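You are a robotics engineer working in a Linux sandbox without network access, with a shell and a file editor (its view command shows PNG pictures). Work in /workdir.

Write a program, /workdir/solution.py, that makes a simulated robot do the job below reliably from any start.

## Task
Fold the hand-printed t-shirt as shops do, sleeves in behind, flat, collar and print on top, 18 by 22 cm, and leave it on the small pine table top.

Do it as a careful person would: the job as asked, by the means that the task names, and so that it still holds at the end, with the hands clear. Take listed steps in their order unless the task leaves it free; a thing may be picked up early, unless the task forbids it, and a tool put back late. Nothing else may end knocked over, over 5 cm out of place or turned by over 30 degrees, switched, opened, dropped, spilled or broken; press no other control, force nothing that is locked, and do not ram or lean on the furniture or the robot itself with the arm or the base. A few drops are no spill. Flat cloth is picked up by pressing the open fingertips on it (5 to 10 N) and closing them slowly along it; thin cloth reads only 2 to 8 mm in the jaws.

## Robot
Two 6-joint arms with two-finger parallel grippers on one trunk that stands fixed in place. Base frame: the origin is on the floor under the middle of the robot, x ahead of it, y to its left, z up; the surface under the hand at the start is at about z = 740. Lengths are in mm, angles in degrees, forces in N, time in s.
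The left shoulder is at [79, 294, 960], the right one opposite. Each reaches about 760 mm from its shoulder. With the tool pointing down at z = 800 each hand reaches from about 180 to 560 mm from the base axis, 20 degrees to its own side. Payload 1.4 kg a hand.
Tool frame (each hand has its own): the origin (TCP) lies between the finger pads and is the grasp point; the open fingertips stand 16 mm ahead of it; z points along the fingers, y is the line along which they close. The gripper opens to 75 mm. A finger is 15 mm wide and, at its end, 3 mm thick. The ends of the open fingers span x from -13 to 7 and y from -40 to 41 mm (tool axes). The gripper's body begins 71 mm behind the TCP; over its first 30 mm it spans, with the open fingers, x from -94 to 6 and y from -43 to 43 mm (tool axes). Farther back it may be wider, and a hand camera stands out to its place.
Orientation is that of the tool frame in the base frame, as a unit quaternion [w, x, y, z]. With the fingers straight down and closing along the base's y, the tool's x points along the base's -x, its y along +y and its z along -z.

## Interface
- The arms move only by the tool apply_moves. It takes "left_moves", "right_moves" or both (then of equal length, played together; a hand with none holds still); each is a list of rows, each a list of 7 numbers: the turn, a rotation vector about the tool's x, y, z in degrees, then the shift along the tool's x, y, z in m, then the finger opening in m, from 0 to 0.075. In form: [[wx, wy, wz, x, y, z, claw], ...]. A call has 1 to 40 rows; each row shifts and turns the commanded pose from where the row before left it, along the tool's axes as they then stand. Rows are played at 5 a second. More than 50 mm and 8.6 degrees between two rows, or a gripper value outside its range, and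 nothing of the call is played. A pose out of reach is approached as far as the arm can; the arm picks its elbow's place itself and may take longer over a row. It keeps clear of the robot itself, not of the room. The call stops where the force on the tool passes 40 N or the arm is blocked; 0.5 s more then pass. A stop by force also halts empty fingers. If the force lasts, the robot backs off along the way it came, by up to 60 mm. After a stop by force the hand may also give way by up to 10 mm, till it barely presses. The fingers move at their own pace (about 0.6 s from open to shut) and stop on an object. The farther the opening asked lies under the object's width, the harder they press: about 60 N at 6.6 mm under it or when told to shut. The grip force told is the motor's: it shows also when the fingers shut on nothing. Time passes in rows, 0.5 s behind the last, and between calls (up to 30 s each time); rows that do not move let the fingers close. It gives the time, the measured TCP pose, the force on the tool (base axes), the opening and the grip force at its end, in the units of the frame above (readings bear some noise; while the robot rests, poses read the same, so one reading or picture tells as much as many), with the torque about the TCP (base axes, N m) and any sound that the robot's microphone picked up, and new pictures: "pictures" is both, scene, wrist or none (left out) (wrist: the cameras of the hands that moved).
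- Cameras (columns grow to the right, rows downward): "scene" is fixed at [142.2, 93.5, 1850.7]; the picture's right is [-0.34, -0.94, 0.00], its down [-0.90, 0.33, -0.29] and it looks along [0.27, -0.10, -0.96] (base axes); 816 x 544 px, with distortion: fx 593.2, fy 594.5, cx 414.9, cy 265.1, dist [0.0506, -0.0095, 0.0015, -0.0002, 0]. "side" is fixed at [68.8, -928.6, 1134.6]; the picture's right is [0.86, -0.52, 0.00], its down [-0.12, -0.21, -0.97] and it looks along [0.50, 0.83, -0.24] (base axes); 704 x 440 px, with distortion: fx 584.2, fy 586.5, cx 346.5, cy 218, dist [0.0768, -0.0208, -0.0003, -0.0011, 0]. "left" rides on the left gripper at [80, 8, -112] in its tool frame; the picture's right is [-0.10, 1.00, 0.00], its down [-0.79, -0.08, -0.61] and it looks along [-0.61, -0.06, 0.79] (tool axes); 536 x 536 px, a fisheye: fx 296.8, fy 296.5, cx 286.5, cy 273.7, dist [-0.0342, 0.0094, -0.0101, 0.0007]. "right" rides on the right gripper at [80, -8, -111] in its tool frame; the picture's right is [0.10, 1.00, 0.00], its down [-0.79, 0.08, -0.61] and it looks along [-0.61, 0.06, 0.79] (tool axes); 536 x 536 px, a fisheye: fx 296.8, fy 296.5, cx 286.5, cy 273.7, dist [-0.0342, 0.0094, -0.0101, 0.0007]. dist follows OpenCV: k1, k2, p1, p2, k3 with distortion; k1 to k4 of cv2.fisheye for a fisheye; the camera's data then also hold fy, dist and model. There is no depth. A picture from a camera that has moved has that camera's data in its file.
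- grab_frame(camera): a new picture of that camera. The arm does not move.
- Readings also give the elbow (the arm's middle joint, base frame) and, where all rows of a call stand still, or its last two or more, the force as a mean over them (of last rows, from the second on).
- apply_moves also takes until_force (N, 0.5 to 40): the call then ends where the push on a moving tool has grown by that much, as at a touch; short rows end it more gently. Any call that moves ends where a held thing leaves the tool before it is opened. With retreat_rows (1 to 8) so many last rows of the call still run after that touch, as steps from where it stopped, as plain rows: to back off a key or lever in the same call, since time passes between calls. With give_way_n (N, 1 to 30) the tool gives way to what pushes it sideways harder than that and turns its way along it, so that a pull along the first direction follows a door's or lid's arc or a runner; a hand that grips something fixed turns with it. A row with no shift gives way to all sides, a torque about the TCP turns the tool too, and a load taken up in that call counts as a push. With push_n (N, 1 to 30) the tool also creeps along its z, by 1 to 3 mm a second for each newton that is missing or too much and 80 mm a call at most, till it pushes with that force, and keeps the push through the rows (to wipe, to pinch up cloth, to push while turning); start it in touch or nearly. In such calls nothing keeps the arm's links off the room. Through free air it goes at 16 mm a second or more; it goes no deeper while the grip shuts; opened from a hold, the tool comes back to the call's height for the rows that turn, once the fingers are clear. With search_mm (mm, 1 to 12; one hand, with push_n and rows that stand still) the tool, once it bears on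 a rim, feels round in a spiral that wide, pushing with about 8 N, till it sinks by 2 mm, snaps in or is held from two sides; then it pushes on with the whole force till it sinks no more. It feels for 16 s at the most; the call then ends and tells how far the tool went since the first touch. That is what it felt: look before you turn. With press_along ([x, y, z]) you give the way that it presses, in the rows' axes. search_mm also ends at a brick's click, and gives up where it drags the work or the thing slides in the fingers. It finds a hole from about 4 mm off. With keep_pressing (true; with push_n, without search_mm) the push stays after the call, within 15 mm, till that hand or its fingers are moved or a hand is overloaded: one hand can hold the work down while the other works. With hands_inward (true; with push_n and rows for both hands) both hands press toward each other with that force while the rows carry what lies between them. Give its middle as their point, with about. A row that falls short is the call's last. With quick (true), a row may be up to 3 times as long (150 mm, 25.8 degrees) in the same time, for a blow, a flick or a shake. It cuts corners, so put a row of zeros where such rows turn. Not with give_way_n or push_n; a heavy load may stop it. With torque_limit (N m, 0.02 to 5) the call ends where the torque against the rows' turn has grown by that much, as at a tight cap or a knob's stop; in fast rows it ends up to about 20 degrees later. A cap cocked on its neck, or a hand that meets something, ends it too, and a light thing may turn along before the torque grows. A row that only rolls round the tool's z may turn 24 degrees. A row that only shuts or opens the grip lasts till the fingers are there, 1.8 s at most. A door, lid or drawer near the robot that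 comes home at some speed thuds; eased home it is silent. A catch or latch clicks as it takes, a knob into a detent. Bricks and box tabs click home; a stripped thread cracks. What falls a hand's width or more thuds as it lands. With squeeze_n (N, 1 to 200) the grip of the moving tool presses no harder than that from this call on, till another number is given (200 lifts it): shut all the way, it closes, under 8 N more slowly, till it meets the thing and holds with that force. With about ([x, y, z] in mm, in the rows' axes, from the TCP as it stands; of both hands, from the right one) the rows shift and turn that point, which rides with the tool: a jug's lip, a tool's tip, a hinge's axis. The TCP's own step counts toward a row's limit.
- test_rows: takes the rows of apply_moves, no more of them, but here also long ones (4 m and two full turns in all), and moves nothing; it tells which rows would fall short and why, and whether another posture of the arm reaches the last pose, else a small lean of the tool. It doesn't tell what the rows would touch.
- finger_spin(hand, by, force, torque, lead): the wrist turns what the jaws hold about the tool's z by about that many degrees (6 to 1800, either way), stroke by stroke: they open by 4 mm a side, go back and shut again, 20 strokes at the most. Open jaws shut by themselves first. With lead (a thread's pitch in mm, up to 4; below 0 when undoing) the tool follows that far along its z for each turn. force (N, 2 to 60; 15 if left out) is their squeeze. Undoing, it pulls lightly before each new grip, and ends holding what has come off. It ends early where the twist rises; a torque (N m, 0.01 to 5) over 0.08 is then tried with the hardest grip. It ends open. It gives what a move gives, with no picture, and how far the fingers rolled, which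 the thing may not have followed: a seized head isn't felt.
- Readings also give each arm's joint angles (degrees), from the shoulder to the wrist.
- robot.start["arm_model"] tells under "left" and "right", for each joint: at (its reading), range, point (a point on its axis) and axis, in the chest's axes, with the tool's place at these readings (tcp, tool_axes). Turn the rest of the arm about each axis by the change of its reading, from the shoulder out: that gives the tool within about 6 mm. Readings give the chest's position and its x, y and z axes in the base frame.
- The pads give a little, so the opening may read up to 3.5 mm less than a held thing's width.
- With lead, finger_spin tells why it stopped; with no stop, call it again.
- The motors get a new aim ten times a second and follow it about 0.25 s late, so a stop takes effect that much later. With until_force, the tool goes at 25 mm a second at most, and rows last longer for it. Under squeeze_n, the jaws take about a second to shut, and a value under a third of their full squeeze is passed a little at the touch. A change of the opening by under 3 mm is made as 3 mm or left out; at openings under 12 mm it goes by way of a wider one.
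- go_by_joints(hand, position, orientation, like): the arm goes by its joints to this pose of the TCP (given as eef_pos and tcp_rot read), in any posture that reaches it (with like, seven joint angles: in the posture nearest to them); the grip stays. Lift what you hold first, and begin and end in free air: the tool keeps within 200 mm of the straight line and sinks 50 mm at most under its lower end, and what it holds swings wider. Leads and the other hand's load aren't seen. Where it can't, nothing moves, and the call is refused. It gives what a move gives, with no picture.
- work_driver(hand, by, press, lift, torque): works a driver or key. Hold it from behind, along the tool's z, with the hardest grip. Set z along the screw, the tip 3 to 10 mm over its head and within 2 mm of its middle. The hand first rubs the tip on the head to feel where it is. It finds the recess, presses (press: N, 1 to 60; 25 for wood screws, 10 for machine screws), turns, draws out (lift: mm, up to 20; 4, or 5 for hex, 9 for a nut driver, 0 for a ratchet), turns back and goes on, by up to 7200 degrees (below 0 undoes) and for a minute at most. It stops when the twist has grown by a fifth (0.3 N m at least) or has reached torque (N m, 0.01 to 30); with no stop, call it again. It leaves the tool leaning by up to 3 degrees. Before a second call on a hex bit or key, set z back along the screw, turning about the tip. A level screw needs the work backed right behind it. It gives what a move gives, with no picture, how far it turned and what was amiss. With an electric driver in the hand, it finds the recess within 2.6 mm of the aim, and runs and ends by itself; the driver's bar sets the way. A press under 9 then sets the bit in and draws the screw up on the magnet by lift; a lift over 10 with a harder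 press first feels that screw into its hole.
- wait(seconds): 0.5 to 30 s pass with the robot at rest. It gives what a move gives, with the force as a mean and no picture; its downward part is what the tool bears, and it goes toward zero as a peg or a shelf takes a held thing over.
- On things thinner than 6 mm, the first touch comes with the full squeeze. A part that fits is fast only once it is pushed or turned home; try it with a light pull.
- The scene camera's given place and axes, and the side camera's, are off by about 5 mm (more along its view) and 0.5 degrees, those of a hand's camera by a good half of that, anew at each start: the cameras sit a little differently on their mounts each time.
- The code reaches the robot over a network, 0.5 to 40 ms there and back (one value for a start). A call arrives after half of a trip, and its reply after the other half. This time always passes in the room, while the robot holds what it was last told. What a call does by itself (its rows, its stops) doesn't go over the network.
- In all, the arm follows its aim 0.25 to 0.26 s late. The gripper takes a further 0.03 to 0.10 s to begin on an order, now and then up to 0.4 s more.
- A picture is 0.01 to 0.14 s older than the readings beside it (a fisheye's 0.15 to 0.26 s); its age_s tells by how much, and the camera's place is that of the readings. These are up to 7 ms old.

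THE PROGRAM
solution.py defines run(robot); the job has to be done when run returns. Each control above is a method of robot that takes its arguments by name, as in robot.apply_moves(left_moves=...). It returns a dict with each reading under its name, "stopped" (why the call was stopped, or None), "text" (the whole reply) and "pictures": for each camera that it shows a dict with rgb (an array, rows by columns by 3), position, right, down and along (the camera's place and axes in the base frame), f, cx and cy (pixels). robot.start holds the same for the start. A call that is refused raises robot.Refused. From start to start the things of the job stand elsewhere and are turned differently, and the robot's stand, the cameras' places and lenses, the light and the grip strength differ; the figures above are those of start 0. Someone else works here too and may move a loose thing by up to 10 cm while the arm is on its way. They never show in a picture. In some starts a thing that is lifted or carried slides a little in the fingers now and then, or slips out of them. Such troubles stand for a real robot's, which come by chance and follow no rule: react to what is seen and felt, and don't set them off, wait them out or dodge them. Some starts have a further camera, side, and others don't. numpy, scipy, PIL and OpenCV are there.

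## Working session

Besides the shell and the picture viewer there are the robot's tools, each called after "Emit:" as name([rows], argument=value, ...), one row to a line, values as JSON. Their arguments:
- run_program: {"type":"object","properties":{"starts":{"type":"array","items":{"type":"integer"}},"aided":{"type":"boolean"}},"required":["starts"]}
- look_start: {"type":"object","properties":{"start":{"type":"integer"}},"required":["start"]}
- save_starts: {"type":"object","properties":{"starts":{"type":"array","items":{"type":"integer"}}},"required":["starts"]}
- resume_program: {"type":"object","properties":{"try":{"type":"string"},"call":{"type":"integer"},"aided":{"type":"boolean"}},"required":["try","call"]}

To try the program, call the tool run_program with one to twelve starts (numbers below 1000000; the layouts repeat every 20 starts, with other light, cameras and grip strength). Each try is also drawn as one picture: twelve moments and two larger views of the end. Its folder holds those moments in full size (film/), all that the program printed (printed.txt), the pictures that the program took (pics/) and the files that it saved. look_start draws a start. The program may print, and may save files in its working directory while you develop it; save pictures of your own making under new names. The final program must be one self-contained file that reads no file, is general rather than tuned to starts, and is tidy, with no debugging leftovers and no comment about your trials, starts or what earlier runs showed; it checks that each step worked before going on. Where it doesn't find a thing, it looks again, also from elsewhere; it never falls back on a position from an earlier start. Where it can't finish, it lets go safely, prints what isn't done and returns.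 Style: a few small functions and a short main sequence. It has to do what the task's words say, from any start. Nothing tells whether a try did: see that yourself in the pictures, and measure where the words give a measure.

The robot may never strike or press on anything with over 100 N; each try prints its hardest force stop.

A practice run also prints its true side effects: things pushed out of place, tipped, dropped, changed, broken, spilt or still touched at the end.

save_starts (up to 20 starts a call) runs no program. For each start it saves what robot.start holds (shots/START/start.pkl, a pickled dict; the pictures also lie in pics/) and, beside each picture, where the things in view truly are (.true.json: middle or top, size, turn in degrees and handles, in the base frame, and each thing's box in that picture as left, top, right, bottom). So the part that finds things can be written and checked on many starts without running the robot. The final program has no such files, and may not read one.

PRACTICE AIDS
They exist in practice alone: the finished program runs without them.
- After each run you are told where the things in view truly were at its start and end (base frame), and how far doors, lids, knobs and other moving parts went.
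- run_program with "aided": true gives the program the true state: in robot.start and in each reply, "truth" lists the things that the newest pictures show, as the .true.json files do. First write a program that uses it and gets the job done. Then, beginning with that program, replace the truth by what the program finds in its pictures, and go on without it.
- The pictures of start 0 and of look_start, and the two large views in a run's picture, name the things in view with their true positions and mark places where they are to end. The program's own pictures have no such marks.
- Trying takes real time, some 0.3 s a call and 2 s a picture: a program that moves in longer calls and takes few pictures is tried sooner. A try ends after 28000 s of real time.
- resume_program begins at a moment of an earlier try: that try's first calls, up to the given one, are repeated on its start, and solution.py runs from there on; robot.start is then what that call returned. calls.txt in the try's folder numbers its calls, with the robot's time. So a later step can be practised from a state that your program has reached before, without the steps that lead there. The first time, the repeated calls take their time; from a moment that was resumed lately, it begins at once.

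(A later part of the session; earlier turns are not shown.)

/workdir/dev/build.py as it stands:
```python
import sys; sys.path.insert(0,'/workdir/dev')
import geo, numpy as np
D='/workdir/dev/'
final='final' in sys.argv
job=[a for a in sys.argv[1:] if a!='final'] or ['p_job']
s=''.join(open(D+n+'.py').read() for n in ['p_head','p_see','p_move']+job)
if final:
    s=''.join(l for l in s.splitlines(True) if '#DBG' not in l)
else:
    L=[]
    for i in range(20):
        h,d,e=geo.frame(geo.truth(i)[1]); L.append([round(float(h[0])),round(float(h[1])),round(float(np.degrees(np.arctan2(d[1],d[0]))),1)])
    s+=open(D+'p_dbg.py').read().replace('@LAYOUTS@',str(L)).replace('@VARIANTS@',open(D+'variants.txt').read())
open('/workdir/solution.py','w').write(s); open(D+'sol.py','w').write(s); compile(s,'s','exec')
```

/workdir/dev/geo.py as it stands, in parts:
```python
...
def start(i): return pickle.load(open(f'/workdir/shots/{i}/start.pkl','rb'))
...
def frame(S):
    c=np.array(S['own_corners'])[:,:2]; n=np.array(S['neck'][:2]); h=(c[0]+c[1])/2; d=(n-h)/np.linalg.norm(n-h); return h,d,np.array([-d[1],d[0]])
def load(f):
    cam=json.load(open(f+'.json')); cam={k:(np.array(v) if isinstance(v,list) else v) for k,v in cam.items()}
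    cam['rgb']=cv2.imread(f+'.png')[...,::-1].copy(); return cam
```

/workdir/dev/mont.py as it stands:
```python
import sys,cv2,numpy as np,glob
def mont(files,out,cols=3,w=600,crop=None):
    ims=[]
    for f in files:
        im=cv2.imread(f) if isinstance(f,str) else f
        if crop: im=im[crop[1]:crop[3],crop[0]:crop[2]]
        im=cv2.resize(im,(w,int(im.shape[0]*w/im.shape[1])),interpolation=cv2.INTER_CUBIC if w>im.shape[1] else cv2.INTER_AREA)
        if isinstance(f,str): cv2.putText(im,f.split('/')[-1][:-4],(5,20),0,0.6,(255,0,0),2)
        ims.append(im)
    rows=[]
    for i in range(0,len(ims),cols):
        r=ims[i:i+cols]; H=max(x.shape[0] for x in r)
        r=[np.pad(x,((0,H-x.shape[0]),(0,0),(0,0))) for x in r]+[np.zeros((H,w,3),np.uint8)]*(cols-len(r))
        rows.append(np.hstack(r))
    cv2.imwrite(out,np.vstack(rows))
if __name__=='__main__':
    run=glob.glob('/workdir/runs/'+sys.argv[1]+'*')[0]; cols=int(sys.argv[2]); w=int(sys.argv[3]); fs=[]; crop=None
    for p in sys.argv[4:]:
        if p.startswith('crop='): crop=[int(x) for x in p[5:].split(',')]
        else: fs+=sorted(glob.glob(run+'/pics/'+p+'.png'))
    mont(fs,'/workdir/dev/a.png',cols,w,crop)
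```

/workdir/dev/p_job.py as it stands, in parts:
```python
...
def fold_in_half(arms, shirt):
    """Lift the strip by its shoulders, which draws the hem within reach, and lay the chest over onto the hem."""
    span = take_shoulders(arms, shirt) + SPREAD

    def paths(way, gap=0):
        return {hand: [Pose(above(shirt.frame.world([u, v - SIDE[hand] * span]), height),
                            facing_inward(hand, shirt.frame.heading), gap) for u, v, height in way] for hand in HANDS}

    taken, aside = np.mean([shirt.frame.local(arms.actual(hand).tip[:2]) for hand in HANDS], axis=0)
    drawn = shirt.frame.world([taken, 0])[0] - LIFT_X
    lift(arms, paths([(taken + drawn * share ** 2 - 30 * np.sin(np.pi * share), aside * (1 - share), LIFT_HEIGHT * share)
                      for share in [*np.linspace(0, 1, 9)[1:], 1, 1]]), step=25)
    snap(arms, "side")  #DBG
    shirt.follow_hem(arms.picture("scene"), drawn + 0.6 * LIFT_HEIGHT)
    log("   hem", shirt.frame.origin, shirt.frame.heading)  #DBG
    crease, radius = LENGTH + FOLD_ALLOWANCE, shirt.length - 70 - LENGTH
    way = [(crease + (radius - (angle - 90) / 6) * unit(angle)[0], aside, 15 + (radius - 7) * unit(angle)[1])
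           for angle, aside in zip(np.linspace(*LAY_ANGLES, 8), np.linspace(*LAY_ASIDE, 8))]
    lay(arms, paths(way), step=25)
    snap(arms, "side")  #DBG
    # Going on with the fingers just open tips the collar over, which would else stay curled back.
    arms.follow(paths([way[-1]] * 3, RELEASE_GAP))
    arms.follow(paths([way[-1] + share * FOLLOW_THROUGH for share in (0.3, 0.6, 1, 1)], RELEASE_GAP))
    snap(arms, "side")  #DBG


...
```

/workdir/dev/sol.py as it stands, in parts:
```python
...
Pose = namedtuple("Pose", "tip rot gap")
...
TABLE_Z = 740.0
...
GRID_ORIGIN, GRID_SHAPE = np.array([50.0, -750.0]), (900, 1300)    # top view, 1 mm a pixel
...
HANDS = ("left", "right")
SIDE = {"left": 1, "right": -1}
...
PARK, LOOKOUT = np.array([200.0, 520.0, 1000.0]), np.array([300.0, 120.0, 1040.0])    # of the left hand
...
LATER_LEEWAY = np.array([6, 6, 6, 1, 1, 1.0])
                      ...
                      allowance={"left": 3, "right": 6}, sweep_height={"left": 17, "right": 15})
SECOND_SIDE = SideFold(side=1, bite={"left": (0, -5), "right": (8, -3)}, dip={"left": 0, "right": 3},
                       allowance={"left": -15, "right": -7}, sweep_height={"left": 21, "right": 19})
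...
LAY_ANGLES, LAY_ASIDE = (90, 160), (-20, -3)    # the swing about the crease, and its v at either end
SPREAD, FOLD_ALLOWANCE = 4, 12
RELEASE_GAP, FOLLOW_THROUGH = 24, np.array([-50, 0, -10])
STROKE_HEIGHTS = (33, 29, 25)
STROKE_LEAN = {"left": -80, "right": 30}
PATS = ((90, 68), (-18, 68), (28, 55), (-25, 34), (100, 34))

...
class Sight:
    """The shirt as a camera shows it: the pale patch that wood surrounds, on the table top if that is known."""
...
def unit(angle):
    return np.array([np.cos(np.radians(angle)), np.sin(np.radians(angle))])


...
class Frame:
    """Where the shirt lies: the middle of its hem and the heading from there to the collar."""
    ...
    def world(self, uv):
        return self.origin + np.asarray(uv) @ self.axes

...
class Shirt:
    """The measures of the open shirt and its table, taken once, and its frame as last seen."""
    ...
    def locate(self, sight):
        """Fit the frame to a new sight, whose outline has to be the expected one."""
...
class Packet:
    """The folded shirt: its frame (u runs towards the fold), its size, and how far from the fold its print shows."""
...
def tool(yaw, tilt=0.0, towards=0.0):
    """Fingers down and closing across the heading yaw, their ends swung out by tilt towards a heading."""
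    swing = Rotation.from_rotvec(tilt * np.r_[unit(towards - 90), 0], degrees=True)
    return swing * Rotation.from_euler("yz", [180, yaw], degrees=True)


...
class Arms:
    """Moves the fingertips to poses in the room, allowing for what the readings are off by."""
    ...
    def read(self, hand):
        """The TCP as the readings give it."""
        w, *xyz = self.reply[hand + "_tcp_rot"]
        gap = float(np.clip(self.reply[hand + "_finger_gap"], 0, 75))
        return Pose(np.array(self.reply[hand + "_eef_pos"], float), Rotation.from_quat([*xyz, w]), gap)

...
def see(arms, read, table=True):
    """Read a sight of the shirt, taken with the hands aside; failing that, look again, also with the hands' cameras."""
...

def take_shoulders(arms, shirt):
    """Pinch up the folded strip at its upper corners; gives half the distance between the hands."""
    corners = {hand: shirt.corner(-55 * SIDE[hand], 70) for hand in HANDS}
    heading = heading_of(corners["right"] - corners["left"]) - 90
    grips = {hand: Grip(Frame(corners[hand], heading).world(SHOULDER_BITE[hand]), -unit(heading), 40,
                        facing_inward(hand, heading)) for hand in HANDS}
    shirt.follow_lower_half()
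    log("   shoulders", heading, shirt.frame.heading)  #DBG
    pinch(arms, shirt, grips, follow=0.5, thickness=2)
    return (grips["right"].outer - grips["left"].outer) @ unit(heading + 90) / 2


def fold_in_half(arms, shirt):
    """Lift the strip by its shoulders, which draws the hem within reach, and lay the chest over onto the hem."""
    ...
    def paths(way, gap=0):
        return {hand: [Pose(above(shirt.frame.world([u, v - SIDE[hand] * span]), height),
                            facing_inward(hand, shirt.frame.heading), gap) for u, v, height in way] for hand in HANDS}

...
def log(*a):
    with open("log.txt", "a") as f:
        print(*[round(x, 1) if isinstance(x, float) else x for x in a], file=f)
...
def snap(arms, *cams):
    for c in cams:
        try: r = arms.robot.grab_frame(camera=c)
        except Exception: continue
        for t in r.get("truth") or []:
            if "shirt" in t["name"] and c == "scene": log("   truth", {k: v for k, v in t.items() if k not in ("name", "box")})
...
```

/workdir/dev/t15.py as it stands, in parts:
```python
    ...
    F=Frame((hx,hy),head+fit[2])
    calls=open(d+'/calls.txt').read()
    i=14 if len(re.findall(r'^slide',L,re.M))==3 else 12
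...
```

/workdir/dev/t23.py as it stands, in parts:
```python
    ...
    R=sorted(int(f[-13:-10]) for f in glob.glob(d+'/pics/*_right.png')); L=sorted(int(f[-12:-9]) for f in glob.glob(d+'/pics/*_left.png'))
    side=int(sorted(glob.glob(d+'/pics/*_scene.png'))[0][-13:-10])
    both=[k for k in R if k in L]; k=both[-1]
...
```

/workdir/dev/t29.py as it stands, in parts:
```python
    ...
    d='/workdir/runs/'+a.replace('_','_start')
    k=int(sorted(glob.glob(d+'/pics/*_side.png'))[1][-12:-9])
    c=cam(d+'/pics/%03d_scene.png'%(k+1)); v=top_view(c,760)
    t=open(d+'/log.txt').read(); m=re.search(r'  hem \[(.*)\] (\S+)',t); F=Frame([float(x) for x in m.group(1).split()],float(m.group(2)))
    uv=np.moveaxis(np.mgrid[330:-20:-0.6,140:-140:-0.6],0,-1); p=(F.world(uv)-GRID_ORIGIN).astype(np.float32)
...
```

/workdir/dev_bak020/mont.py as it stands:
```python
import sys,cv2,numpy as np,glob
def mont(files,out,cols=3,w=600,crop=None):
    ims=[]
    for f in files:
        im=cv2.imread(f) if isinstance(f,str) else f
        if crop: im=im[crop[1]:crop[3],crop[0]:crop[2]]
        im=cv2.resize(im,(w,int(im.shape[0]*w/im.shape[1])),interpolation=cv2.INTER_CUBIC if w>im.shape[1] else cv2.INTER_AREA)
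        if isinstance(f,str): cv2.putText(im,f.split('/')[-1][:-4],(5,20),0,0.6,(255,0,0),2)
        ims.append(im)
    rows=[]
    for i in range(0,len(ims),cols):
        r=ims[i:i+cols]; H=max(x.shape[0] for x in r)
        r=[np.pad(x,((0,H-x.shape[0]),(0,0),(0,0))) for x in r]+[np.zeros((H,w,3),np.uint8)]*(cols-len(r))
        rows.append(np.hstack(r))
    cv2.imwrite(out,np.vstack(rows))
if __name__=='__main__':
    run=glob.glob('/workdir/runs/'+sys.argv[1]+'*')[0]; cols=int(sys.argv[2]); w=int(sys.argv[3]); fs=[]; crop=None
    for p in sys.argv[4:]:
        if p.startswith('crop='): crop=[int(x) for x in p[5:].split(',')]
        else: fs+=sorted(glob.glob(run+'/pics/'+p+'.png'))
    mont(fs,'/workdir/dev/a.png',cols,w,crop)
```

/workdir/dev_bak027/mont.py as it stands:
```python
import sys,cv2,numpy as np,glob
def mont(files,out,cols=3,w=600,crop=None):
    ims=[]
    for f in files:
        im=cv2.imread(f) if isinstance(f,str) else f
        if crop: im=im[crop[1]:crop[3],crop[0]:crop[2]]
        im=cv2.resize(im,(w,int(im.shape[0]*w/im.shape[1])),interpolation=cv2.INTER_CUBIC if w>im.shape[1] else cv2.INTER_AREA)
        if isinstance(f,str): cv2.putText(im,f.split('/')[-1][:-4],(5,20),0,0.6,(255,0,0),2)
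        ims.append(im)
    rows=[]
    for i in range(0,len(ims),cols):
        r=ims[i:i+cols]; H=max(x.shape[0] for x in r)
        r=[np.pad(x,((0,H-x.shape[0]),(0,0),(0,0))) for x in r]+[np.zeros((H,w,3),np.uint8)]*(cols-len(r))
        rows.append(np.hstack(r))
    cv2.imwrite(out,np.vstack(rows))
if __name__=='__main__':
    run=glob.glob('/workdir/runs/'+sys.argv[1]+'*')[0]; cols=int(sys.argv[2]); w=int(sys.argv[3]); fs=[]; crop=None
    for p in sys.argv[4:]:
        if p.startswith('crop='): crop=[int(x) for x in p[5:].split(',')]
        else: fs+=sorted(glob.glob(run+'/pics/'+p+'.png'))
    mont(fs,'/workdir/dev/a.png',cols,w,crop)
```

View /workdir/dev/a.png

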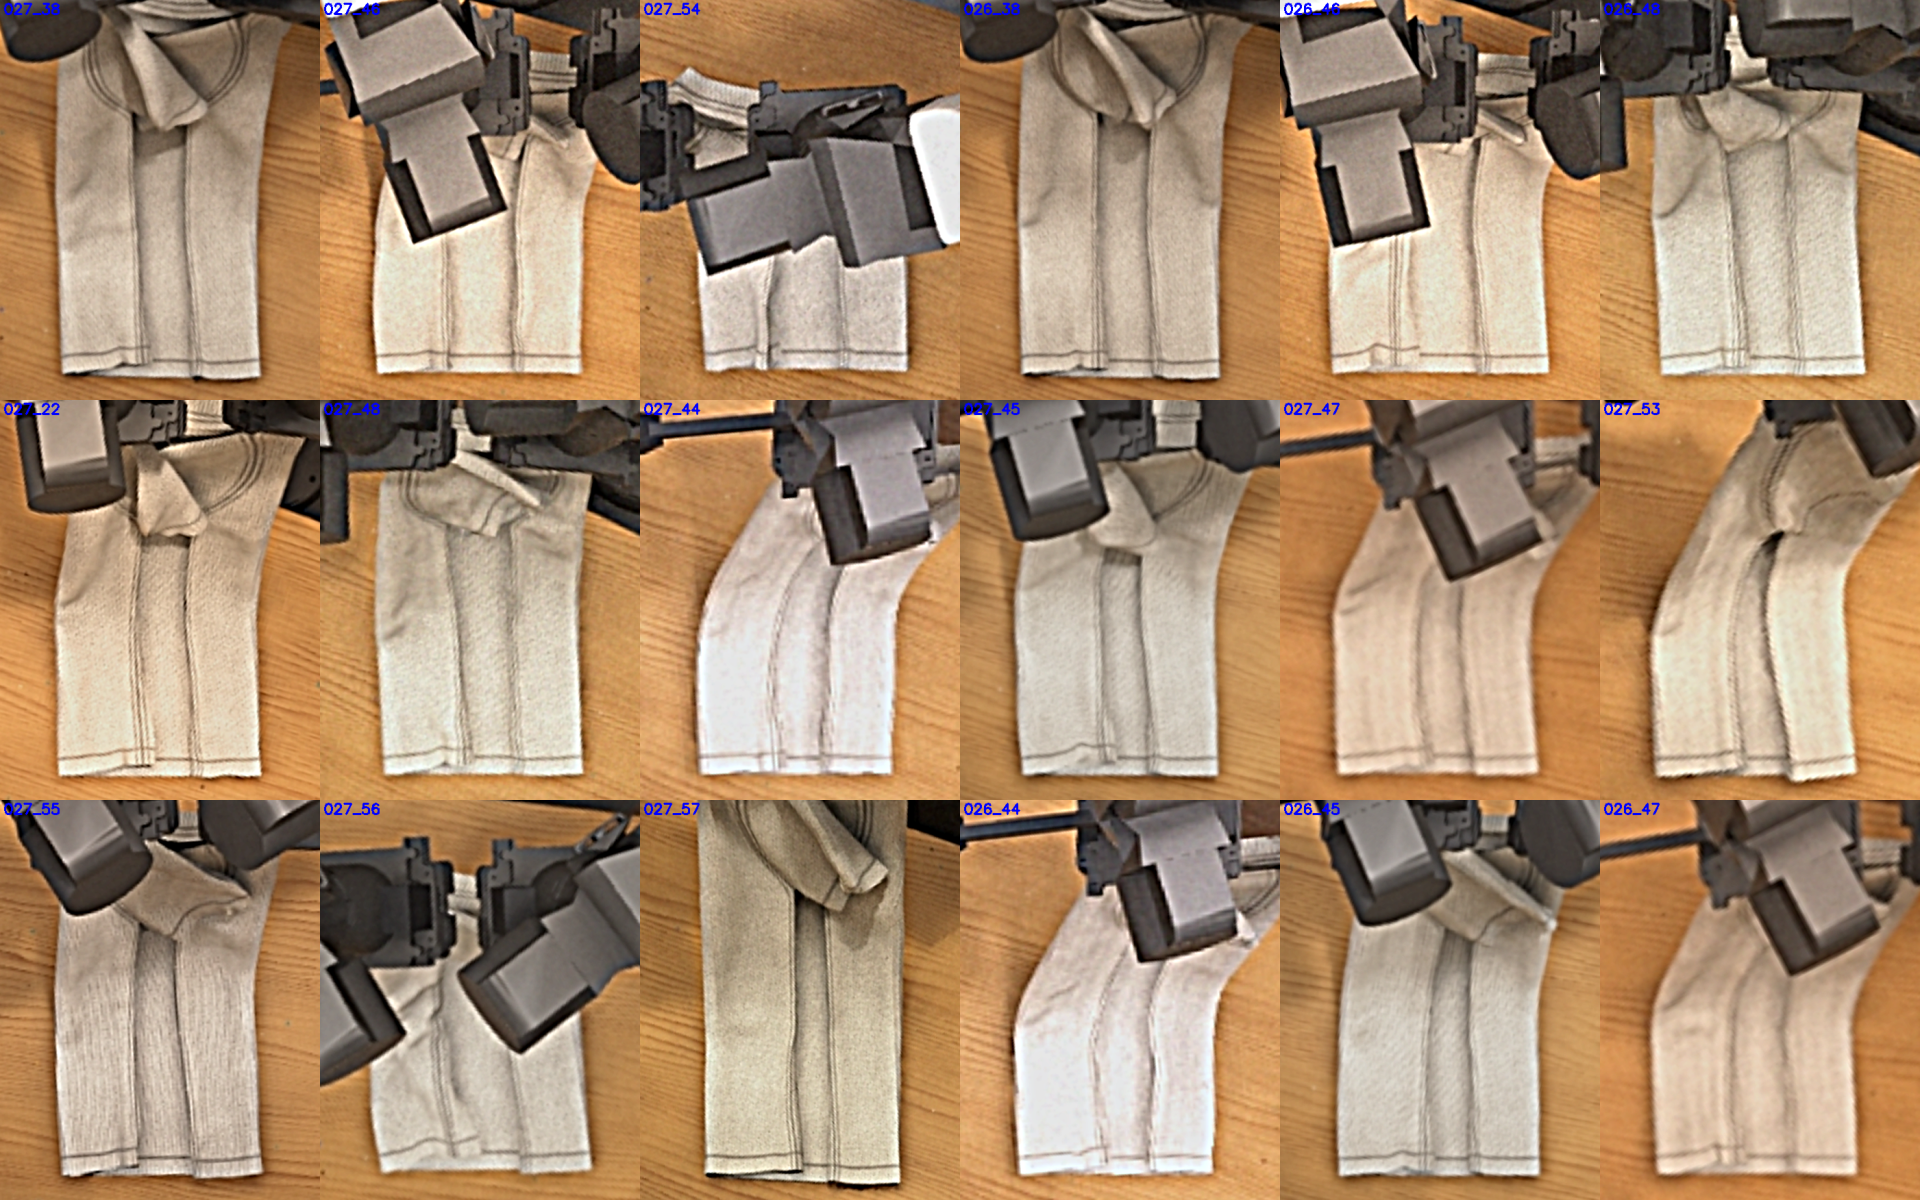

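```bash
cd /workdir && cat > dev/resume.py <<'EOF'
# builds a solution.py that resumes run 027 before the shoulder pinch; argv[1] = python code run before the fold
import sys,re,json,glob,base64,subprocess,numpy as np,cv2
subprocess.run(['python3','/workdir/dev/build.py'],check=True)
sys.path.insert(0,'/workdir/dev')
import sol
def cam(f):
    c=json.load(open(f[:-4]+'.json')); c={k:(np.array(v) if isinstance(v,list) else v) for k,v in c.items()}; c['rgb']=cv2.imread(f)[...,::-1].copy(); return c
S={}
for s in (38,46,54,48,22,53,56):
    d='/workdir/runs/027_start%d'%s; t=open(d+'/log.txt').read(); t0=t[:t.index('   shoulders')]
    v=lambda x:[float(y) for y in x.split()]
    m=re.findall(r'look \[(.*?)\] (\S+)',t0)[-1]
    f=sorted(glob.glob(d+'/pics/*_scene.png'))[1]
    k=int(sorted(glob.glob(d+'/pics/*_side.png'))[1][-12:-9])
    R=[int(g[-13:-10]) for g in sorted(glob.glob(d+'/pics/*_scene.png')) if int(g[-13:-10])<k][-2]
    tm=float([l for l in open(d+'/calls.txt') if l.split()[0]==str(R)][0].split()[1])
    S[s]=dict(call=R,time=tm,frame=(v(m[0]),float(m[1])),error={h:v(re.findall(r'calibrate %s \[(.*?)\]'%h,t0)[-1]) for h in sol.HANDS},
       cam=json.load(open(f[:-4]+'.json')),png=base64.b64encode(cv2.imencode('.jpg',cv2.imread(f),[1,97])[1]).decode())
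    print(s,R,tm,end='; ')
src=open('/workdir/solution.py').read()+'''
import base64
STATES=%r
def run(robot):
    pos=np.array(robot.start["pictures"]["scene"]["position"])
    st=min(STATES.values(),key=lambda s:np.linalg.norm(pos-s["cam"]["position"]))
    c={k:(np.array(v) if isinstance(v,list) else v) for k,v in st["cam"].items()}
    c["rgb"]=cv2.imdecode(np.frombuffer(base64.b64decode(st["png"]),np.uint8),1)[...,::-1].copy()
    shirt=Shirt(Sight(c,TABLE_Z+3)); shirt.folded_sides=[-1,1]; shirt.frame=Frame(*st["frame"])
    arms=Arms.__new__(Arms); arms.robot=robot; arms.reply=robot.wait(seconds=0.5)
    arms.aim={h:Pose(PARK*[1,SIDE[h],1],tool(50*SIDE[h]),0) for h in HANDS}
    arms.error={h:np.array(st["error"][h]) for h in HANDS}; arms.leeway={h:LATER_LEEWAY for h in HANDS}; arms.offsets={h:[] for h in HANDS}
    shirt.locate(Sight(robot.start["pictures"]["scene"],TABLE_Z+3,shirt.table))
    fold_in_half(arms,shirt)
    p=see(arms,Packet,shirt.table); snap(arms,"side","scene")
    print(round(p.width),round(p.length),round(p.print_reach),"real",round(_time.time()-_T0))
%s
'''%(S,sys.argv[1] if len(sys.argv)>1 else '')
compile(src,'s','exec'); open('/workdir/solution.py','w').write(src)
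EOF
python3 - <<'EOF'
import re
p='/workdir/dev/p_head.py'; s=open(p).read()
s=s.replace('"right": (8, -3)}','"right": (8, -5)}')
s=s.replace('PATS = ((90, 68), (-18, 68), (28, 55), (-25, 34), (100, 34))','PATS = ((90, 68), (-18, 68), (28, 55))    # (u, v) on either side, with u below 0 counted from the fold')
s=s.replace('SPREAD, FOLD_ALLOWANCE = 4, 12\n','SPREAD, FOLD_ALLOWANCE = 4, 12\nDROOP = {"left": 0, "right": 0}\n')
open(p,'w').write(s)
p='/workdir/dev/p_job.py'; s=open(p).read()
s=s.replace('''shirt.frame.world([u, v - SIDE[hand] * span]), height),''','''shirt.frame.world([u, v - SIDE[hand] * span]), height - DROOP[hand] * min(1, height / 150) ** 2),''')
open(p,'w').write(s)
EOF
python3 dev/resume.py 'SHOULDER_BITE["left"]=(10,15)'
```

```text
38 149 186.6; 46 147 187.2; 54 150 193.4; 48 149 192.2; 22 146 185.3; 53 148 191.6; 56 145 185.8; 
```

```bash
cd /workdir && python3 - <<'EOF'
p='/workdir/dev/resume.py'; s=open(p).read()
a=s.index("    k=int(sorted"); b=s.index("    S[s]=")
s=s[:a]+'''    C=[l.split() for l in open(d+'/calls.txt') if l[0].isdigit()]; seq=''.join({'apply_moves':'a','grab_frame':'g','go_by_joints':'j','wait':'w'}[c[3]] for c in C)
    i=seq.rindex('jg',0,seq.rindex('aggaggaag'))+1; R,tm=int(C[i][0]),float(C[i][1])
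'''+s[b:]
open(p,'w').write(s)
EOF
python3 dev/resume.py 'SHOULDER_BITE["left"]=(10,15)'; head -3 runs/027_start38/calls.txt
```

```text
38 127 158.6; 46 125 157.9; 54 127 162.6; 48 127 162.5; 22 125 157.6; 53 125 160.4; 56 124 157.6; 1 0.8 s apply_moves
2 2.6 s go_by_joints
3 4.2 s go_by_joints
```

Emit:
resume_program(try="027_start38", call=127, aided=true)

```text
start 38: the program ran to its end; ended at 191 s after 27 calls; force stops 0; side effects: none; picture: runs/028_start38/film.png
truly, at the start (base frame, mm): small pine table top top [470.0, -39.0, 740.0], turned -90.0 degrees; hand-printed t-shirt middle [475.0, -94.0, 742.0], its own corners (two of the hem, then the upper outer ends) [[250.0, -269.0, 742.0], [237.0, 63.0, 742.0], [580.0, 163.0, 743.0], [600.0, -341.0, 743.0]], the middle of its top edge [678.0, -86.0, 742.0], 100% lying open
truly, at the end (base frame, mm): small pine table top top [470.0, -39.0, 740.0], turned -90.0 degrees; hand-printed t-shirt middle [389.0, -14.0, 756.0], its own corners (two of the hem, then the upper outer ends) [[491.0, 53.0, 757.0], [494.0, 2.0, 758.0], [435.0, 0.0, 745.0], [418.0, -62.0, 755.0]], the middle of its top edge [384.0, -16.0, 774.0], 26% lying open; red boat layer middle [295.0, -550.0, 791.0], turned -90.0 degrees; green dune layer middle [338.0, -549.0, 791.0], turned -90.0 degrees; yellow sky layer middle [379.0, -550.0, 791.0], turned -90.0 degrees; blue wave layer middle [421.0, -550.0, 791.0], turned -90.0 degrees; layer stand middle [400.0, -550.0, 751.0], turned -90.0 degrees; white window layer middle [461.0, -549.0, 791.0], turned -90.0 degrees; purple cliff layer middle [505.0, -549.0, 791.0], turned -90.0 degrees; tunnel card plinth middle [375.0, -739.0, 750.0],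 turned -90.0 degrees
182 223 93 real 763
```

Emit:
resume_program(try="027_start46", call=125, aided=true)

```text
start 46: the program ran to its end; ended at 191 s after 27 calls; force stops 0; side effects: none; picture: runs/029_start46/film.png
truly, at the start (base frame, mm): small pine table top top [520.0, -39.0, 740.0], turned -90.0 degrees; hand-printed t-shirt middle [518.0, -67.0, 742.0], its own corners (two of the hem, then the upper outer ends) [[262.0, -192.0, 742.0], [318.0, 137.0, 742.0], [674.0, 162.0, 743.0], [588.0, -335.0, 743.0]], the middle of its top edge [718.0, -101.0, 742.0], 100% lying open
truly, at the end (base frame, mm): small pine table top top [520.0, -39.0, 740.0], turned -90.0 degrees; hand-printed t-shirt middle [419.0, -9.0, 755.0], its own corners (two of the hem, then the upper outer ends) [[515.0, 57.0, 756.0], [524.0, -1.0, 764.0], [462.0, -28.0, 753.0], [435.0, -61.0, 761.0]], the middle of its top edge [506.0, 20.0, 749.0], 26% lying open; red boat layer middle [345.0, -549.0, 791.0], turned -90.0 degrees; green dune layer middle [389.0, -549.0, 791.0], turned -90.0 degrees; yellow sky layer middle [429.0, -549.0, 791.0], turned -90.0 degrees; blue wave layer middle [471.0, -549.0, 791.0], turned -90.0 degrees; layer stand middle [450.0, -549.0, 751.0], turned -90.0 degrees; white window layer middle [511.0, -549.0, 791.0], turned -90.0 degrees; tunnel card plinth middle [425.0, -739.0, 750.0], turned -90.0 degrees; purple cliff layer middle [555.0, -549.0, 791.0], turned -90.0 degrees
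188 217 124 real 754
```

Emit:
resume_program(try="027_start54", call=127, aided=true)

```text
start 54: the program ran to its end; ended at 196 s after 27 calls; force stops 0; side effects: none; picture: runs/030_start54/film.png
truly, at the start (base frame, mm): small pine table top top [470.0, -39.0, 740.0], turned -90.0 degrees; hand-printed t-shirt middle [475.0, -9.0, 742.0], its own corners (two of the hem, then the upper outer ends) [[295.0, -231.0, 742.0], [208.0, 91.0, 742.0], [519.0, 264.0, 743.0], [652.0, -223.0, 743.0]], the middle of its top edge [671.0, 44.0, 742.0], 100% lying open
truly, at the end (base frame, mm): small pine table top top [470.0, -39.0, 740.0], turned -90.0 degrees; hand-printed t-shirt middle [411.0, -20.0, 754.0], its own corners (two of the hem, then the upper outer ends) [[495.0, 51.0, 754.0], [511.0, -3.0, 753.0], [457.0, -21.0, 747.0], [438.0, -62.0, 757.0]], the middle of its top edge [499.0, 22.0, 758.0], 26% lying open; red boat layer middle [295.0, -549.0, 791.0], turned -90.0 degrees; green dune layer middle [339.0, -549.0, 791.0], turned -90.0 degrees; yellow sky layer middle [379.0, -549.0, 791.0], turned -90.0 degrees; blue wave layer middle [421.0, -549.0, 791.0], turned -90.0 degrees; layer stand middle [400.0, -549.0, 751.0], turned -90.0 degrees; white window layer middle [461.0, -549.0, 791.0], turned -90.0 degrees; purple cliff layer middle [505.0, -549.0, 791.0], turned -90.0 degrees; tunnel card plinth middle [375.0, -739.0, 750.0], turned -90.0 degrees
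190 218 133 real 903
```

```bash
cd /workdir; ls -d runs/* | tail -5
```

```text
runs/027_start56
runs/027_start57
runs/028_start38
runs/029_start46
runs/030_start54
```

```bash
cd /workdir && grep -E "^\[" runs/028_start38/log.txt | cut -c1-40 | sed -n '1p;$p'; python3 dev/t8.py 028 029 030; cat dev/t8.py
```

```text
[1] t=165.4 real=583 {} stop=None
[14] t=187.6 real=750 {} stop=None
import sys; sys.path.insert(0,'/workdir/dev')
import glob, json, cv2, numpy as np, pickle
from mont import mont
from sol import *
def cam(f):
    c=json.load(open(f[:-4]+'.json')); c={k:(np.array(v) if isinstance(v,list) else v) for k,v in c.items()}; c['rgb']=cv2.imread(f)[...,::-1].copy(); return c
ims=[]
args=sys.argv[1:]; idx=-1
if args[0].lstrip('-').isdigit() and args[0][0]=='-': idx=int(args.pop(0))
if len(args)==1 and '_' not in args[0]: args=sorted([d.split('/')[-1] for d in glob.glob(f'/workdir/runs/{args[0]}_*')],key=lambda d:int(d.split('start')[1]))
for d in args:
    fs=sorted(glob.glob(f'/workdir/runs/{d}/pics/*_scene.png'))
    table=Sight(cam(fs[1]),743).table()[0]
    try: s=Sight(cam(fs[idx]),743,table)
    except Trouble: continue
    try: P=Packet(s)
    except Trouble: continue
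    F=Frame(P.frame.world([P.length/2,0]),P.frame.heading+180)
    uv=np.moveaxis(np.mgrid[140:-140:-0.5,130:-130:-0.5],0,-1); p=(F.world(uv)-GRID_ORIGIN).astype(np.float32)
    im=cv2.remap(s.rgb[...,::-1].copy(),p[...,1],p[...,0],cv2.INTER_CUBIC)
    g=cv2.GaussianBlur(im,(0,0),10); im=cv2.addWeighted(im,1.8,g,-0.95,0)
    t='%s %.0f x %.0f p%.0f'%(d,P.width,P.length,P.print_reach); print(t,end='; ')
    cv2.putText(im,t,(4,20),0,0.8,(255,0,0),2); ims.append(im)
mont(ims,'/workdir/dev/a.png',6 if len(ims)>10 else 5,300)Traceback (most recent call last):
  File "/workdir/dev/t8.py", line 13, in <module>
    table=Sight(cam(fs[1]),743).table()[0]
                    ~~^^^
IndexError: list index out of range
```

View /workdir/dev/a.png

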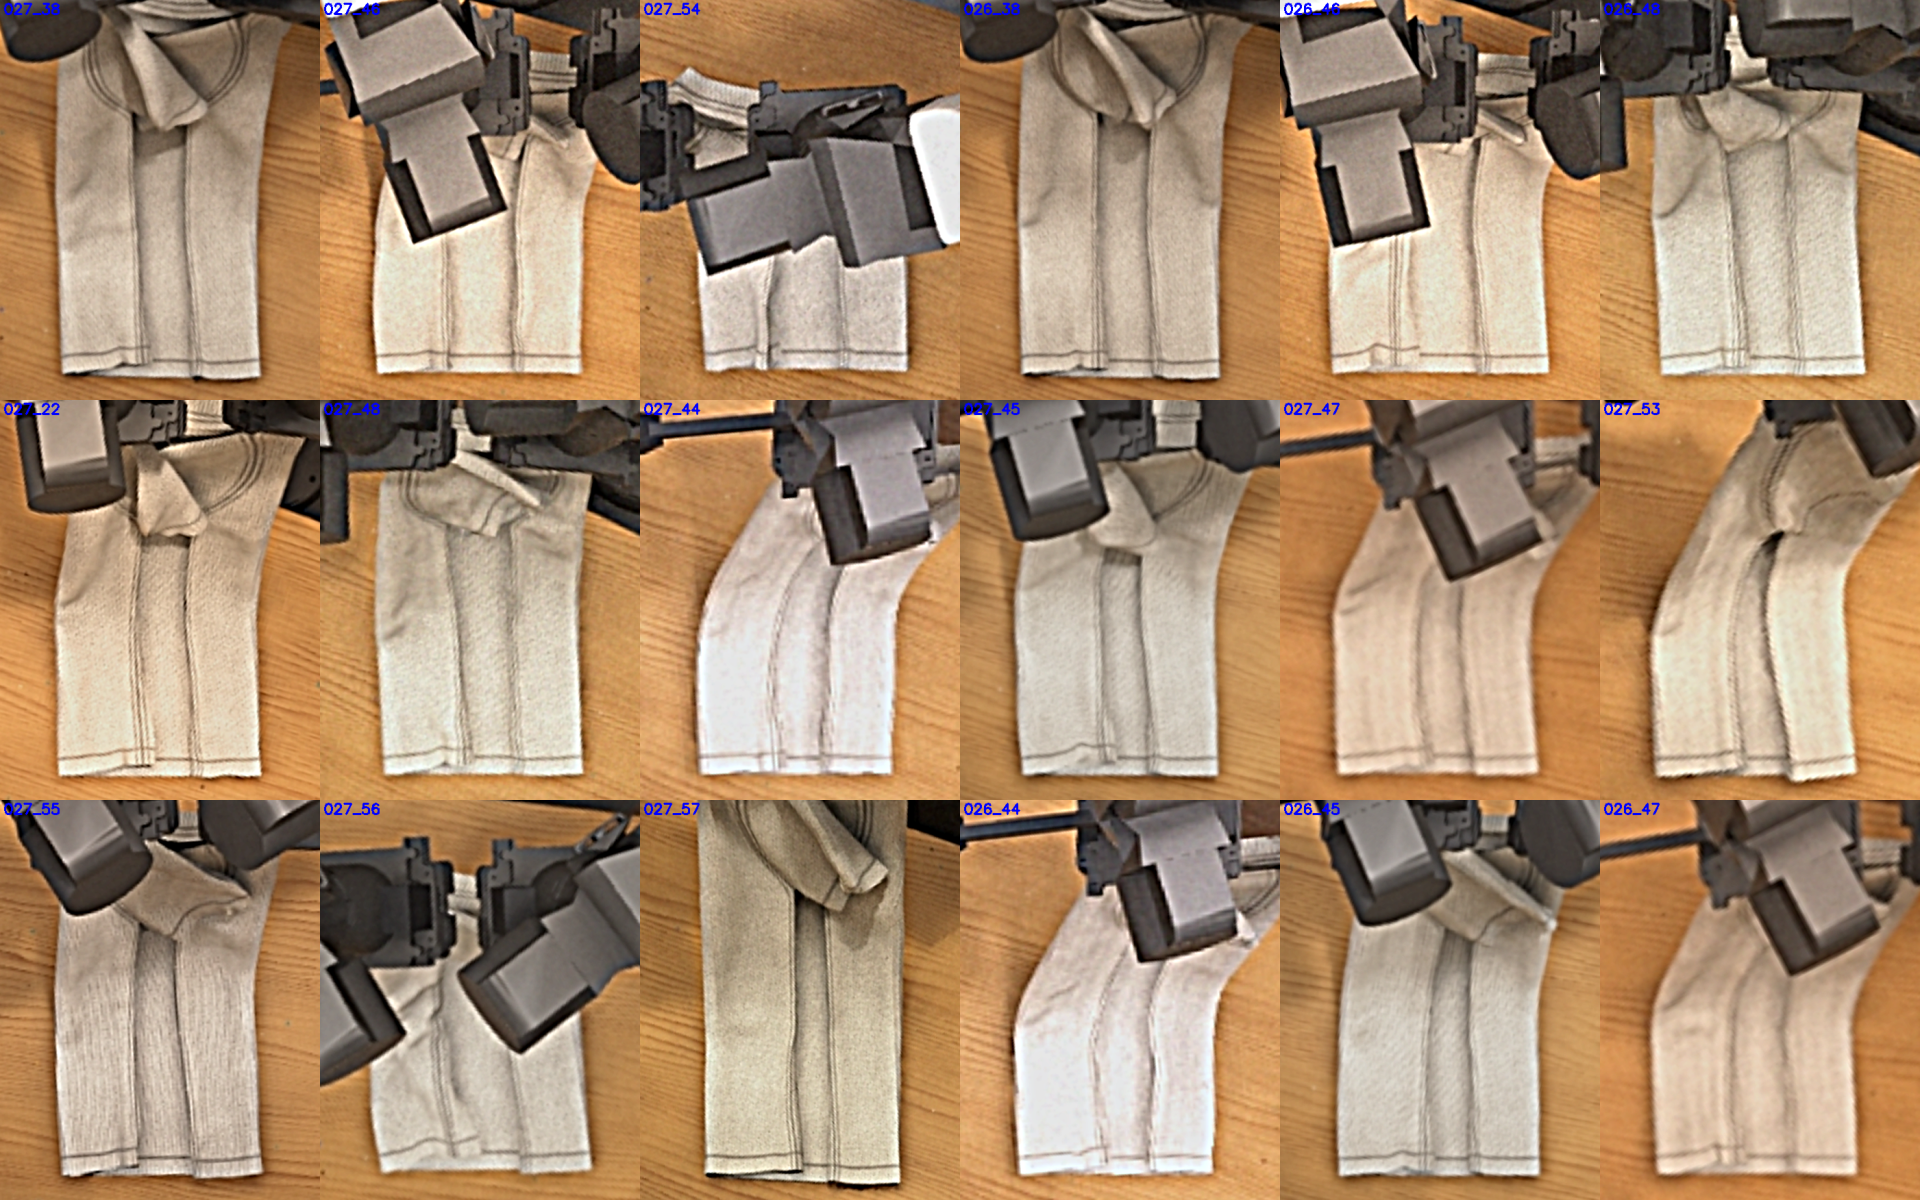

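```bash
cd /workdir && cat > dev/t30.py <<'EOF'
# end packets of resumed runs (numbers)
import sys; sys.path.insert(0,'/workdir/dev')
import glob, json, cv2, numpy as np
from mont import mont
import sol; from sol import *
sol.log=lambda *a:None
def cam(f):
    c=json.load(open(f[:-4]+'.json')); c={k:(np.array(v) if isinstance(v,list) else v) for k,v in c.items()}; c['rgb']=cv2.imread(f)[...,::-1].copy(); return c
ims=[]
for n in sys.argv[1:]:
    d=glob.glob('/workdir/runs/%03d_*'%int(n))[0]; st=d.split('start')[1]
    table=Sight(cam(sorted(glob.glob(f'/workdir/runs/027_start{st}/pics/*_scene.png'))[1]),743).table()[0]
    s=Sight(cam(sorted(glob.glob(d+'/pics/*_scene.png'))[-1]),743,table); P=Packet(s)
    F=Frame(P.frame.world([P.length/2,0]),P.frame.heading+180)
    uv=np.moveaxis(np.mgrid[130:-130:-0.5,120:-120:-0.5],0,-1); p=(F.world(uv)-GRID_ORIGIN).astype(np.float32)
    im=cv2.remap(s.rgb[...,::-1].copy(),p[...,1],p[...,0],cv2.INTER_CUBIC)
    g=cv2.GaussianBlur(im,(0,0),10); im=cv2.addWeighted(im,1.8,g,-0.95,0)
    cv2.putText(im,'%s/%s %.0fx%.0f'%(n,st,P.width,P.length),(4,28),0,1.1,(255,0,0),2); ims.append(im)
mont(ims,'/workdir/dev/a.png',min(6,len(ims)),240)
EOF
python3 dev/t30.py 28 29 30; python3 dev/resume.py 'DROOP["left"]=14'
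```

```text
38 127 158.6; 46 125 157.9; 54 127 162.6; 48 127 162.5; 22 125 157.6; 53 125 160.4; 56 124 157.6; 
```

View /workdir/dev/a.png

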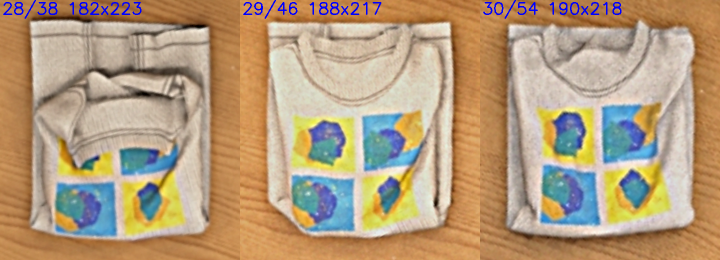

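Emit:
resume_program(try="027_start38", call=127)

```text
start 38: the program ran to its end; ended at 191 s after 27 calls; force stops 0; side effects: none; picture: runs/031_start38/film.png
truly, at the start (base frame, mm): small pine table top top [470.0, -39.0, 740.0], turned -90.0 degrees; hand-printed t-shirt middle [475.0, -94.0, 742.0], its own corners (two of the hem, then the upper outer ends) [[250.0, -269.0, 742.0], [237.0, 63.0, 742.0], [580.0, 163.0, 743.0], [600.0, -341.0, 743.0]], the middle of its top edge [678.0, -86.0, 742.0], 100% lying open
truly, at the end (base frame, mm): small pine table top top [470.0, -39.0, 740.0], turned -90.0 degrees; hand-printed t-shirt middle [395.0, -28.0, 755.0], its own corners (two of the hem, then the upper outer ends) [[496.0, 44.0, 757.0], [500.0, -5.0, 754.0], [430.0, -23.0, 745.0], [414.0, -75.0, 759.0]], the middle of its top edge [474.0, 13.0, 746.0], 27% lying open; red boat layer middle [295.0, -550.0, 791.0], turned -90.0 degrees; green dune layer middle [338.0, -549.0, 791.0], turned -90.0 degrees; yellow sky layer middle [379.0, -550.0, 791.0], turned -90.0 degrees; blue wave layer middle [421.0, -550.0, 791.0], turned -90.0 degrees; layer stand middle [400.0, -550.0, 751.0], turned -90.0 degrees; white window layer middle [461.0, -549.0, 791.0], turned -90.0 degrees; purple cliff layer middle [505.0, -549.0, 791.0], turned -90.0 degrees; tunnel card plinth middle [375.0, -739.0, 750.0], turned -90.0 degrees
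185 229 119 real 246
```

Emit:
resume_program(try="027_start46", call=125)

```text
start 46: the program ran to its end; ended at 191 s after 27 calls; force stops 0; side effects: none; picture: runs/032_start46/film.png
truly, at the start (base frame, mm): small pine table top top [520.0, -39.0, 740.0], turned -90.0 degrees; hand-printed t-shirt middle [518.0, -67.0, 742.0], its own corners (two of the hem, then the upper outer ends) [[262.0, -192.0, 742.0], [318.0, 137.0, 742.0], [674.0, 162.0, 743.0], [588.0, -335.0, 743.0]], the middle of its top edge [718.0, -101.0, 742.0], 100% lying open
truly, at the end (base frame, mm): small pine table top top [520.0, -39.0, 740.0], turned -90.0 degrees; hand-printed t-shirt middle [428.0, -25.0, 757.0], its own corners (two of the hem, then the upper outer ends) [[523.0, 40.0, 757.0], [536.0, -21.0, 768.0], [451.0, 32.0, 758.0], [454.0, -79.0, 756.0]], the middle of its top edge [427.0, -10.0, 782.0], 27% lying open; red boat layer middle [345.0, -549.0, 791.0], turned -90.0 degrees; green dune layer middle [389.0, -549.0, 791.0], turned -90.0 degrees; yellow sky layer middle [429.0, -549.0, 791.0], turned -90.0 degrees; blue wave layer middle [471.0, -549.0, 791.0], turned -90.0 degrees; layer stand middle [450.0, -549.0, 751.0], turned -90.0 degrees; white window layer middle [511.0, -549.0, 791.0], turned -90.0 degrees; tunnel card plinth middle [425.0, -739.0, 750.0], turned -90.0 degrees; purple cliff layer middle [555.0, -549.0, 791.0], turned -90.0 degrees
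187 213 109 real 242
```

```bash
cd /workdir; python3 dev/resume.py 'SHOULDER_BITE["left"]=(10,3); SPREAD=7'
```

```text
38 127 158.6; 46 125 157.9; 54 127 162.6; 48 127 162.5; 22 125 157.6; 53 125 160.4; 56 124 157.6; 
```

Emit:
resume_program(try="027_start38", call=127)

```text
start 38: the program ran to its end; ended at 191 s after 27 calls; force stops 0; side effects: none; picture: runs/033_start38/film.png
truly, at the start (base frame, mm): small pine table top top [470.0, -39.0, 740.0], turned -90.0 degrees; hand-printed t-shirt middle [475.0, -94.0, 742.0], its own corners (two of the hem, then the upper outer ends) [[250.0, -269.0, 742.0], [237.0, 63.0, 742.0], [580.0, 163.0, 743.0], [600.0, -341.0, 743.0]], the middle of its top edge [678.0, -86.0, 742.0], 100% lying open
truly, at the end (base frame, mm): small pine table top top [470.0, -39.0, 740.0], turned -90.0 degrees; hand-printed t-shirt middle [394.0, -26.0, 756.0], its own corners (two of the hem, then the upper outer ends) [[493.0, 46.0, 757.0], [498.0, -4.0, 758.0], [435.0, -13.0, 745.0], [424.0, -74.0, 757.0]], the middle of its top edge [382.0, -20.0, 770.0], 26% lying open; red boat layer middle [295.0, -550.0, 791.0], turned -90.0 degrees; green dune layer middle [338.0, -549.0, 791.0], turned -90.0 degrees; yellow sky layer middle [379.0, -550.0, 791.0], turned -90.0 degrees; blue wave layer middle [421.0, -550.0, 791.0], turned -90.0 degrees; layer stand middle [400.0, -550.0, 751.0], turned -90.0 degrees; white window layer middle [461.0, -549.0, 791.0], turned -90.0 degrees; purple cliff layer middle [505.0, -549.0, 791.0], turned -90.0 degrees; tunnel card plinth middle [375.0, -739.0, 750.0], turned -90.0 degrees
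182 221 88 real 250
```

Emit:
resume_program(try="027_start46", call=125)

```text
start 46: the program ran to its end; ended at 191 s after 27 calls; force stops 0; side effects: none; picture: runs/034_start46/film.png
truly, at the start (base frame, mm): small pine table top top [520.0, -39.0, 740.0], turned -90.0 degrees; hand-printed t-shirt middle [518.0, -67.0, 742.0], its own corners (two of the hem, then the upper outer ends) [[262.0, -192.0, 742.0], [318.0, 137.0, 742.0], [674.0, 162.0, 743.0], [588.0, -335.0, 743.0]], the middle of its top edge [718.0, -101.0, 742.0], 100% lying open
truly, at the end (base frame, mm): small pine table top top [520.0, -39.0, 740.0], turned -90.0 degrees; hand-printed t-shirt middle [410.0, -12.0, 757.0], its own corners (two of the hem, then the upper outer ends) [[512.0, 58.0, 757.0], [526.0, -4.0, 768.0], [437.0, -63.0, 749.0], [426.0, -58.0, 769.0]], the middle of its top edge [406.0, -13.0, 772.0], 27% lying open; red boat layer middle [345.0, -549.0, 791.0], turned -90.0 degrees; green dune layer middle [389.0, -549.0, 791.0], turned -90.0 degrees; yellow sky layer middle [429.0, -549.0, 791.0], turned -90.0 degrees; blue wave layer middle [471.0, -549.0, 791.0], turned -90.0 degrees; layer stand middle [450.0, -549.0, 751.0], turned -90.0 degrees; white window layer middle [511.0, -549.0, 791.0], turned -90.0 degrees; tunnel card plinth middle [425.0, -739.0, 750.0], turned -90.0 degrees; purple cliff layer middle [555.0, -549.0, 791.0], turned -90.0 degrees
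189 221 94 real 201
```

```bash
cd /workdir; python3 dev/t30.py 31 32 33 34
```

```text
(no output)
```

View /workdir/dev/a.png

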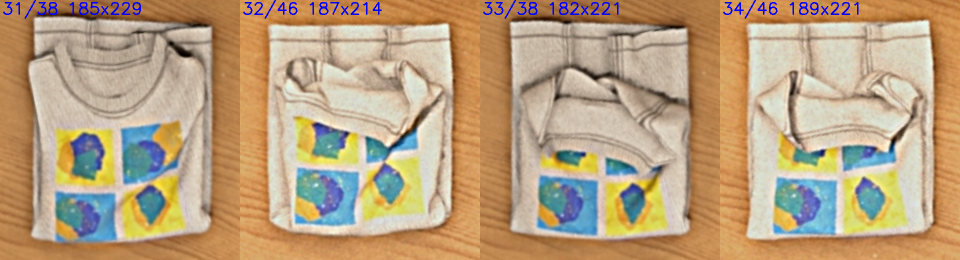

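```bash
cd /workdir && python3 - <<'EOF'
p='/workdir/dev/p_head.py'; s=open(p).read()
s=s.replace('DROOP = {','SAG = 7\nDROOP = {')
open(p,'w').write(s)
p='/workdir/dev/p_job.py'; s=open(p).read()
s=s.replace('15 + (radius - 7) * unit(angle)[1])','15 + (radius - 7) * unit(angle)[1] - (SAG - 7) * (160 - angle) / 70)')
open(p,'w').write(s)
EOF
python3 dev/resume.py 'SPREAD=13; DROOP["left"]=4' >/dev/null
```

```text
(no output)
```

Emit:
resume_program(try="027_start38", call=127)

```text
start 38: the program ran to its end; ended at 191 s after 27 calls; force stops 0; side effects: none; picture: runs/035_start38/film.png
truly, at the start (base frame, mm): small pine table top top [470.0, -39.0, 740.0], turned -90.0 degrees; hand-printed t-shirt middle [475.0, -94.0, 742.0], its own corners (two of the hem, then the upper outer ends) [[250.0, -269.0, 742.0], [237.0, 63.0, 742.0], [580.0, 163.0, 743.0], [600.0, -341.0, 743.0]], the middle of its top edge [678.0, -86.0, 742.0], 100% lying open
truly, at the end (base frame, mm): small pine table top top [470.0, -39.0, 740.0], turned -90.0 degrees; hand-printed t-shirt middle [392.0, -22.0, 756.0], its own corners (two of the hem, then the upper outer ends) [[490.0, 48.0, 757.0], [495.0, -1.0, 757.0], [429.0, 24.0, 750.0], [429.0, -68.0, 755.0]], the middle of its top edge [385.0, -17.0, 771.0], 27% lying open; red boat layer middle [295.0, -550.0, 791.0], turned -90.0 degrees; green dune layer middle [338.0, -549.0, 791.0], turned -90.0 degrees; yellow sky layer middle [379.0, -550.0, 791.0], turned -90.0 degrees; blue wave layer middle [421.0, -550.0, 791.0], turned -90.0 degrees; layer stand middle [400.0, -550.0, 751.0], turned -90.0 degrees; white window layer middle [461.0, -549.0, 791.0], turned -90.0 degrees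; purple cliff layer middle [505.0, -549.0, 791.0], turned -90.0 degrees; tunnel card plinth middle [375.0, -739.0, 750.0], turned -90.0 degrees
183 223 100 real 151
```

Emit:
resume_program(try="027_start46", call=125)

```text
start 46: the program ran to its end; ended at 191 s after 27 calls; force stops 0; side effects: none; picture: runs/036_start46/film.png
truly, at the start (base frame, mm): small pine table top top [520.0, -39.0, 740.0], turned -90.0 degrees; hand-printed t-shirt middle [518.0, -67.0, 742.0], its own corners (two of the hem, then the upper outer ends) [[262.0, -192.0, 742.0], [318.0, 137.0, 742.0], [674.0, 162.0, 743.0], [588.0, -335.0, 743.0]], the middle of its top edge [718.0, -101.0, 742.0], 100% lying open
truly, at the end (base frame, mm): small pine table top top [520.0, -39.0, 740.0], turned -90.0 degrees; hand-printed t-shirt middle [424.0, -19.0, 758.0], its own corners (two of the hem, then the upper outer ends) [[518.0, 45.0, 757.0], [529.0, -18.0, 768.0], [475.0, 14.0, 749.0], [462.0, -66.0, 758.0]], the middle of its top edge [404.0, -14.0, 775.0], 26% lying open; red boat layer middle [345.0, -549.0, 791.0], turned -90.0 degrees; green dune layer middle [389.0, -549.0, 791.0], turned -90.0 degrees; yellow sky layer middle [429.0, -549.0, 791.0], turned -90.0 degrees; blue wave layer middle [471.0, -549.0, 791.0], turned -90.0 degrees; layer stand middle [450.0, -549.0, 751.0], turned -90.0 degrees; white window layer middle [511.0, -549.0, 791.0], turned -90.0 degrees; tunnel card plinth middle [425.0, -739.0, 750.0], turned -90.0 degrees; purple cliff layer middle [555.0, -549.0, 791.0], turned -90.0 degrees
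188 211 73 real 152
```

```bash
cd /workdir && python3 dev/resume.py 'SAG=45' >/dev/null
```

```text
(no output)
```

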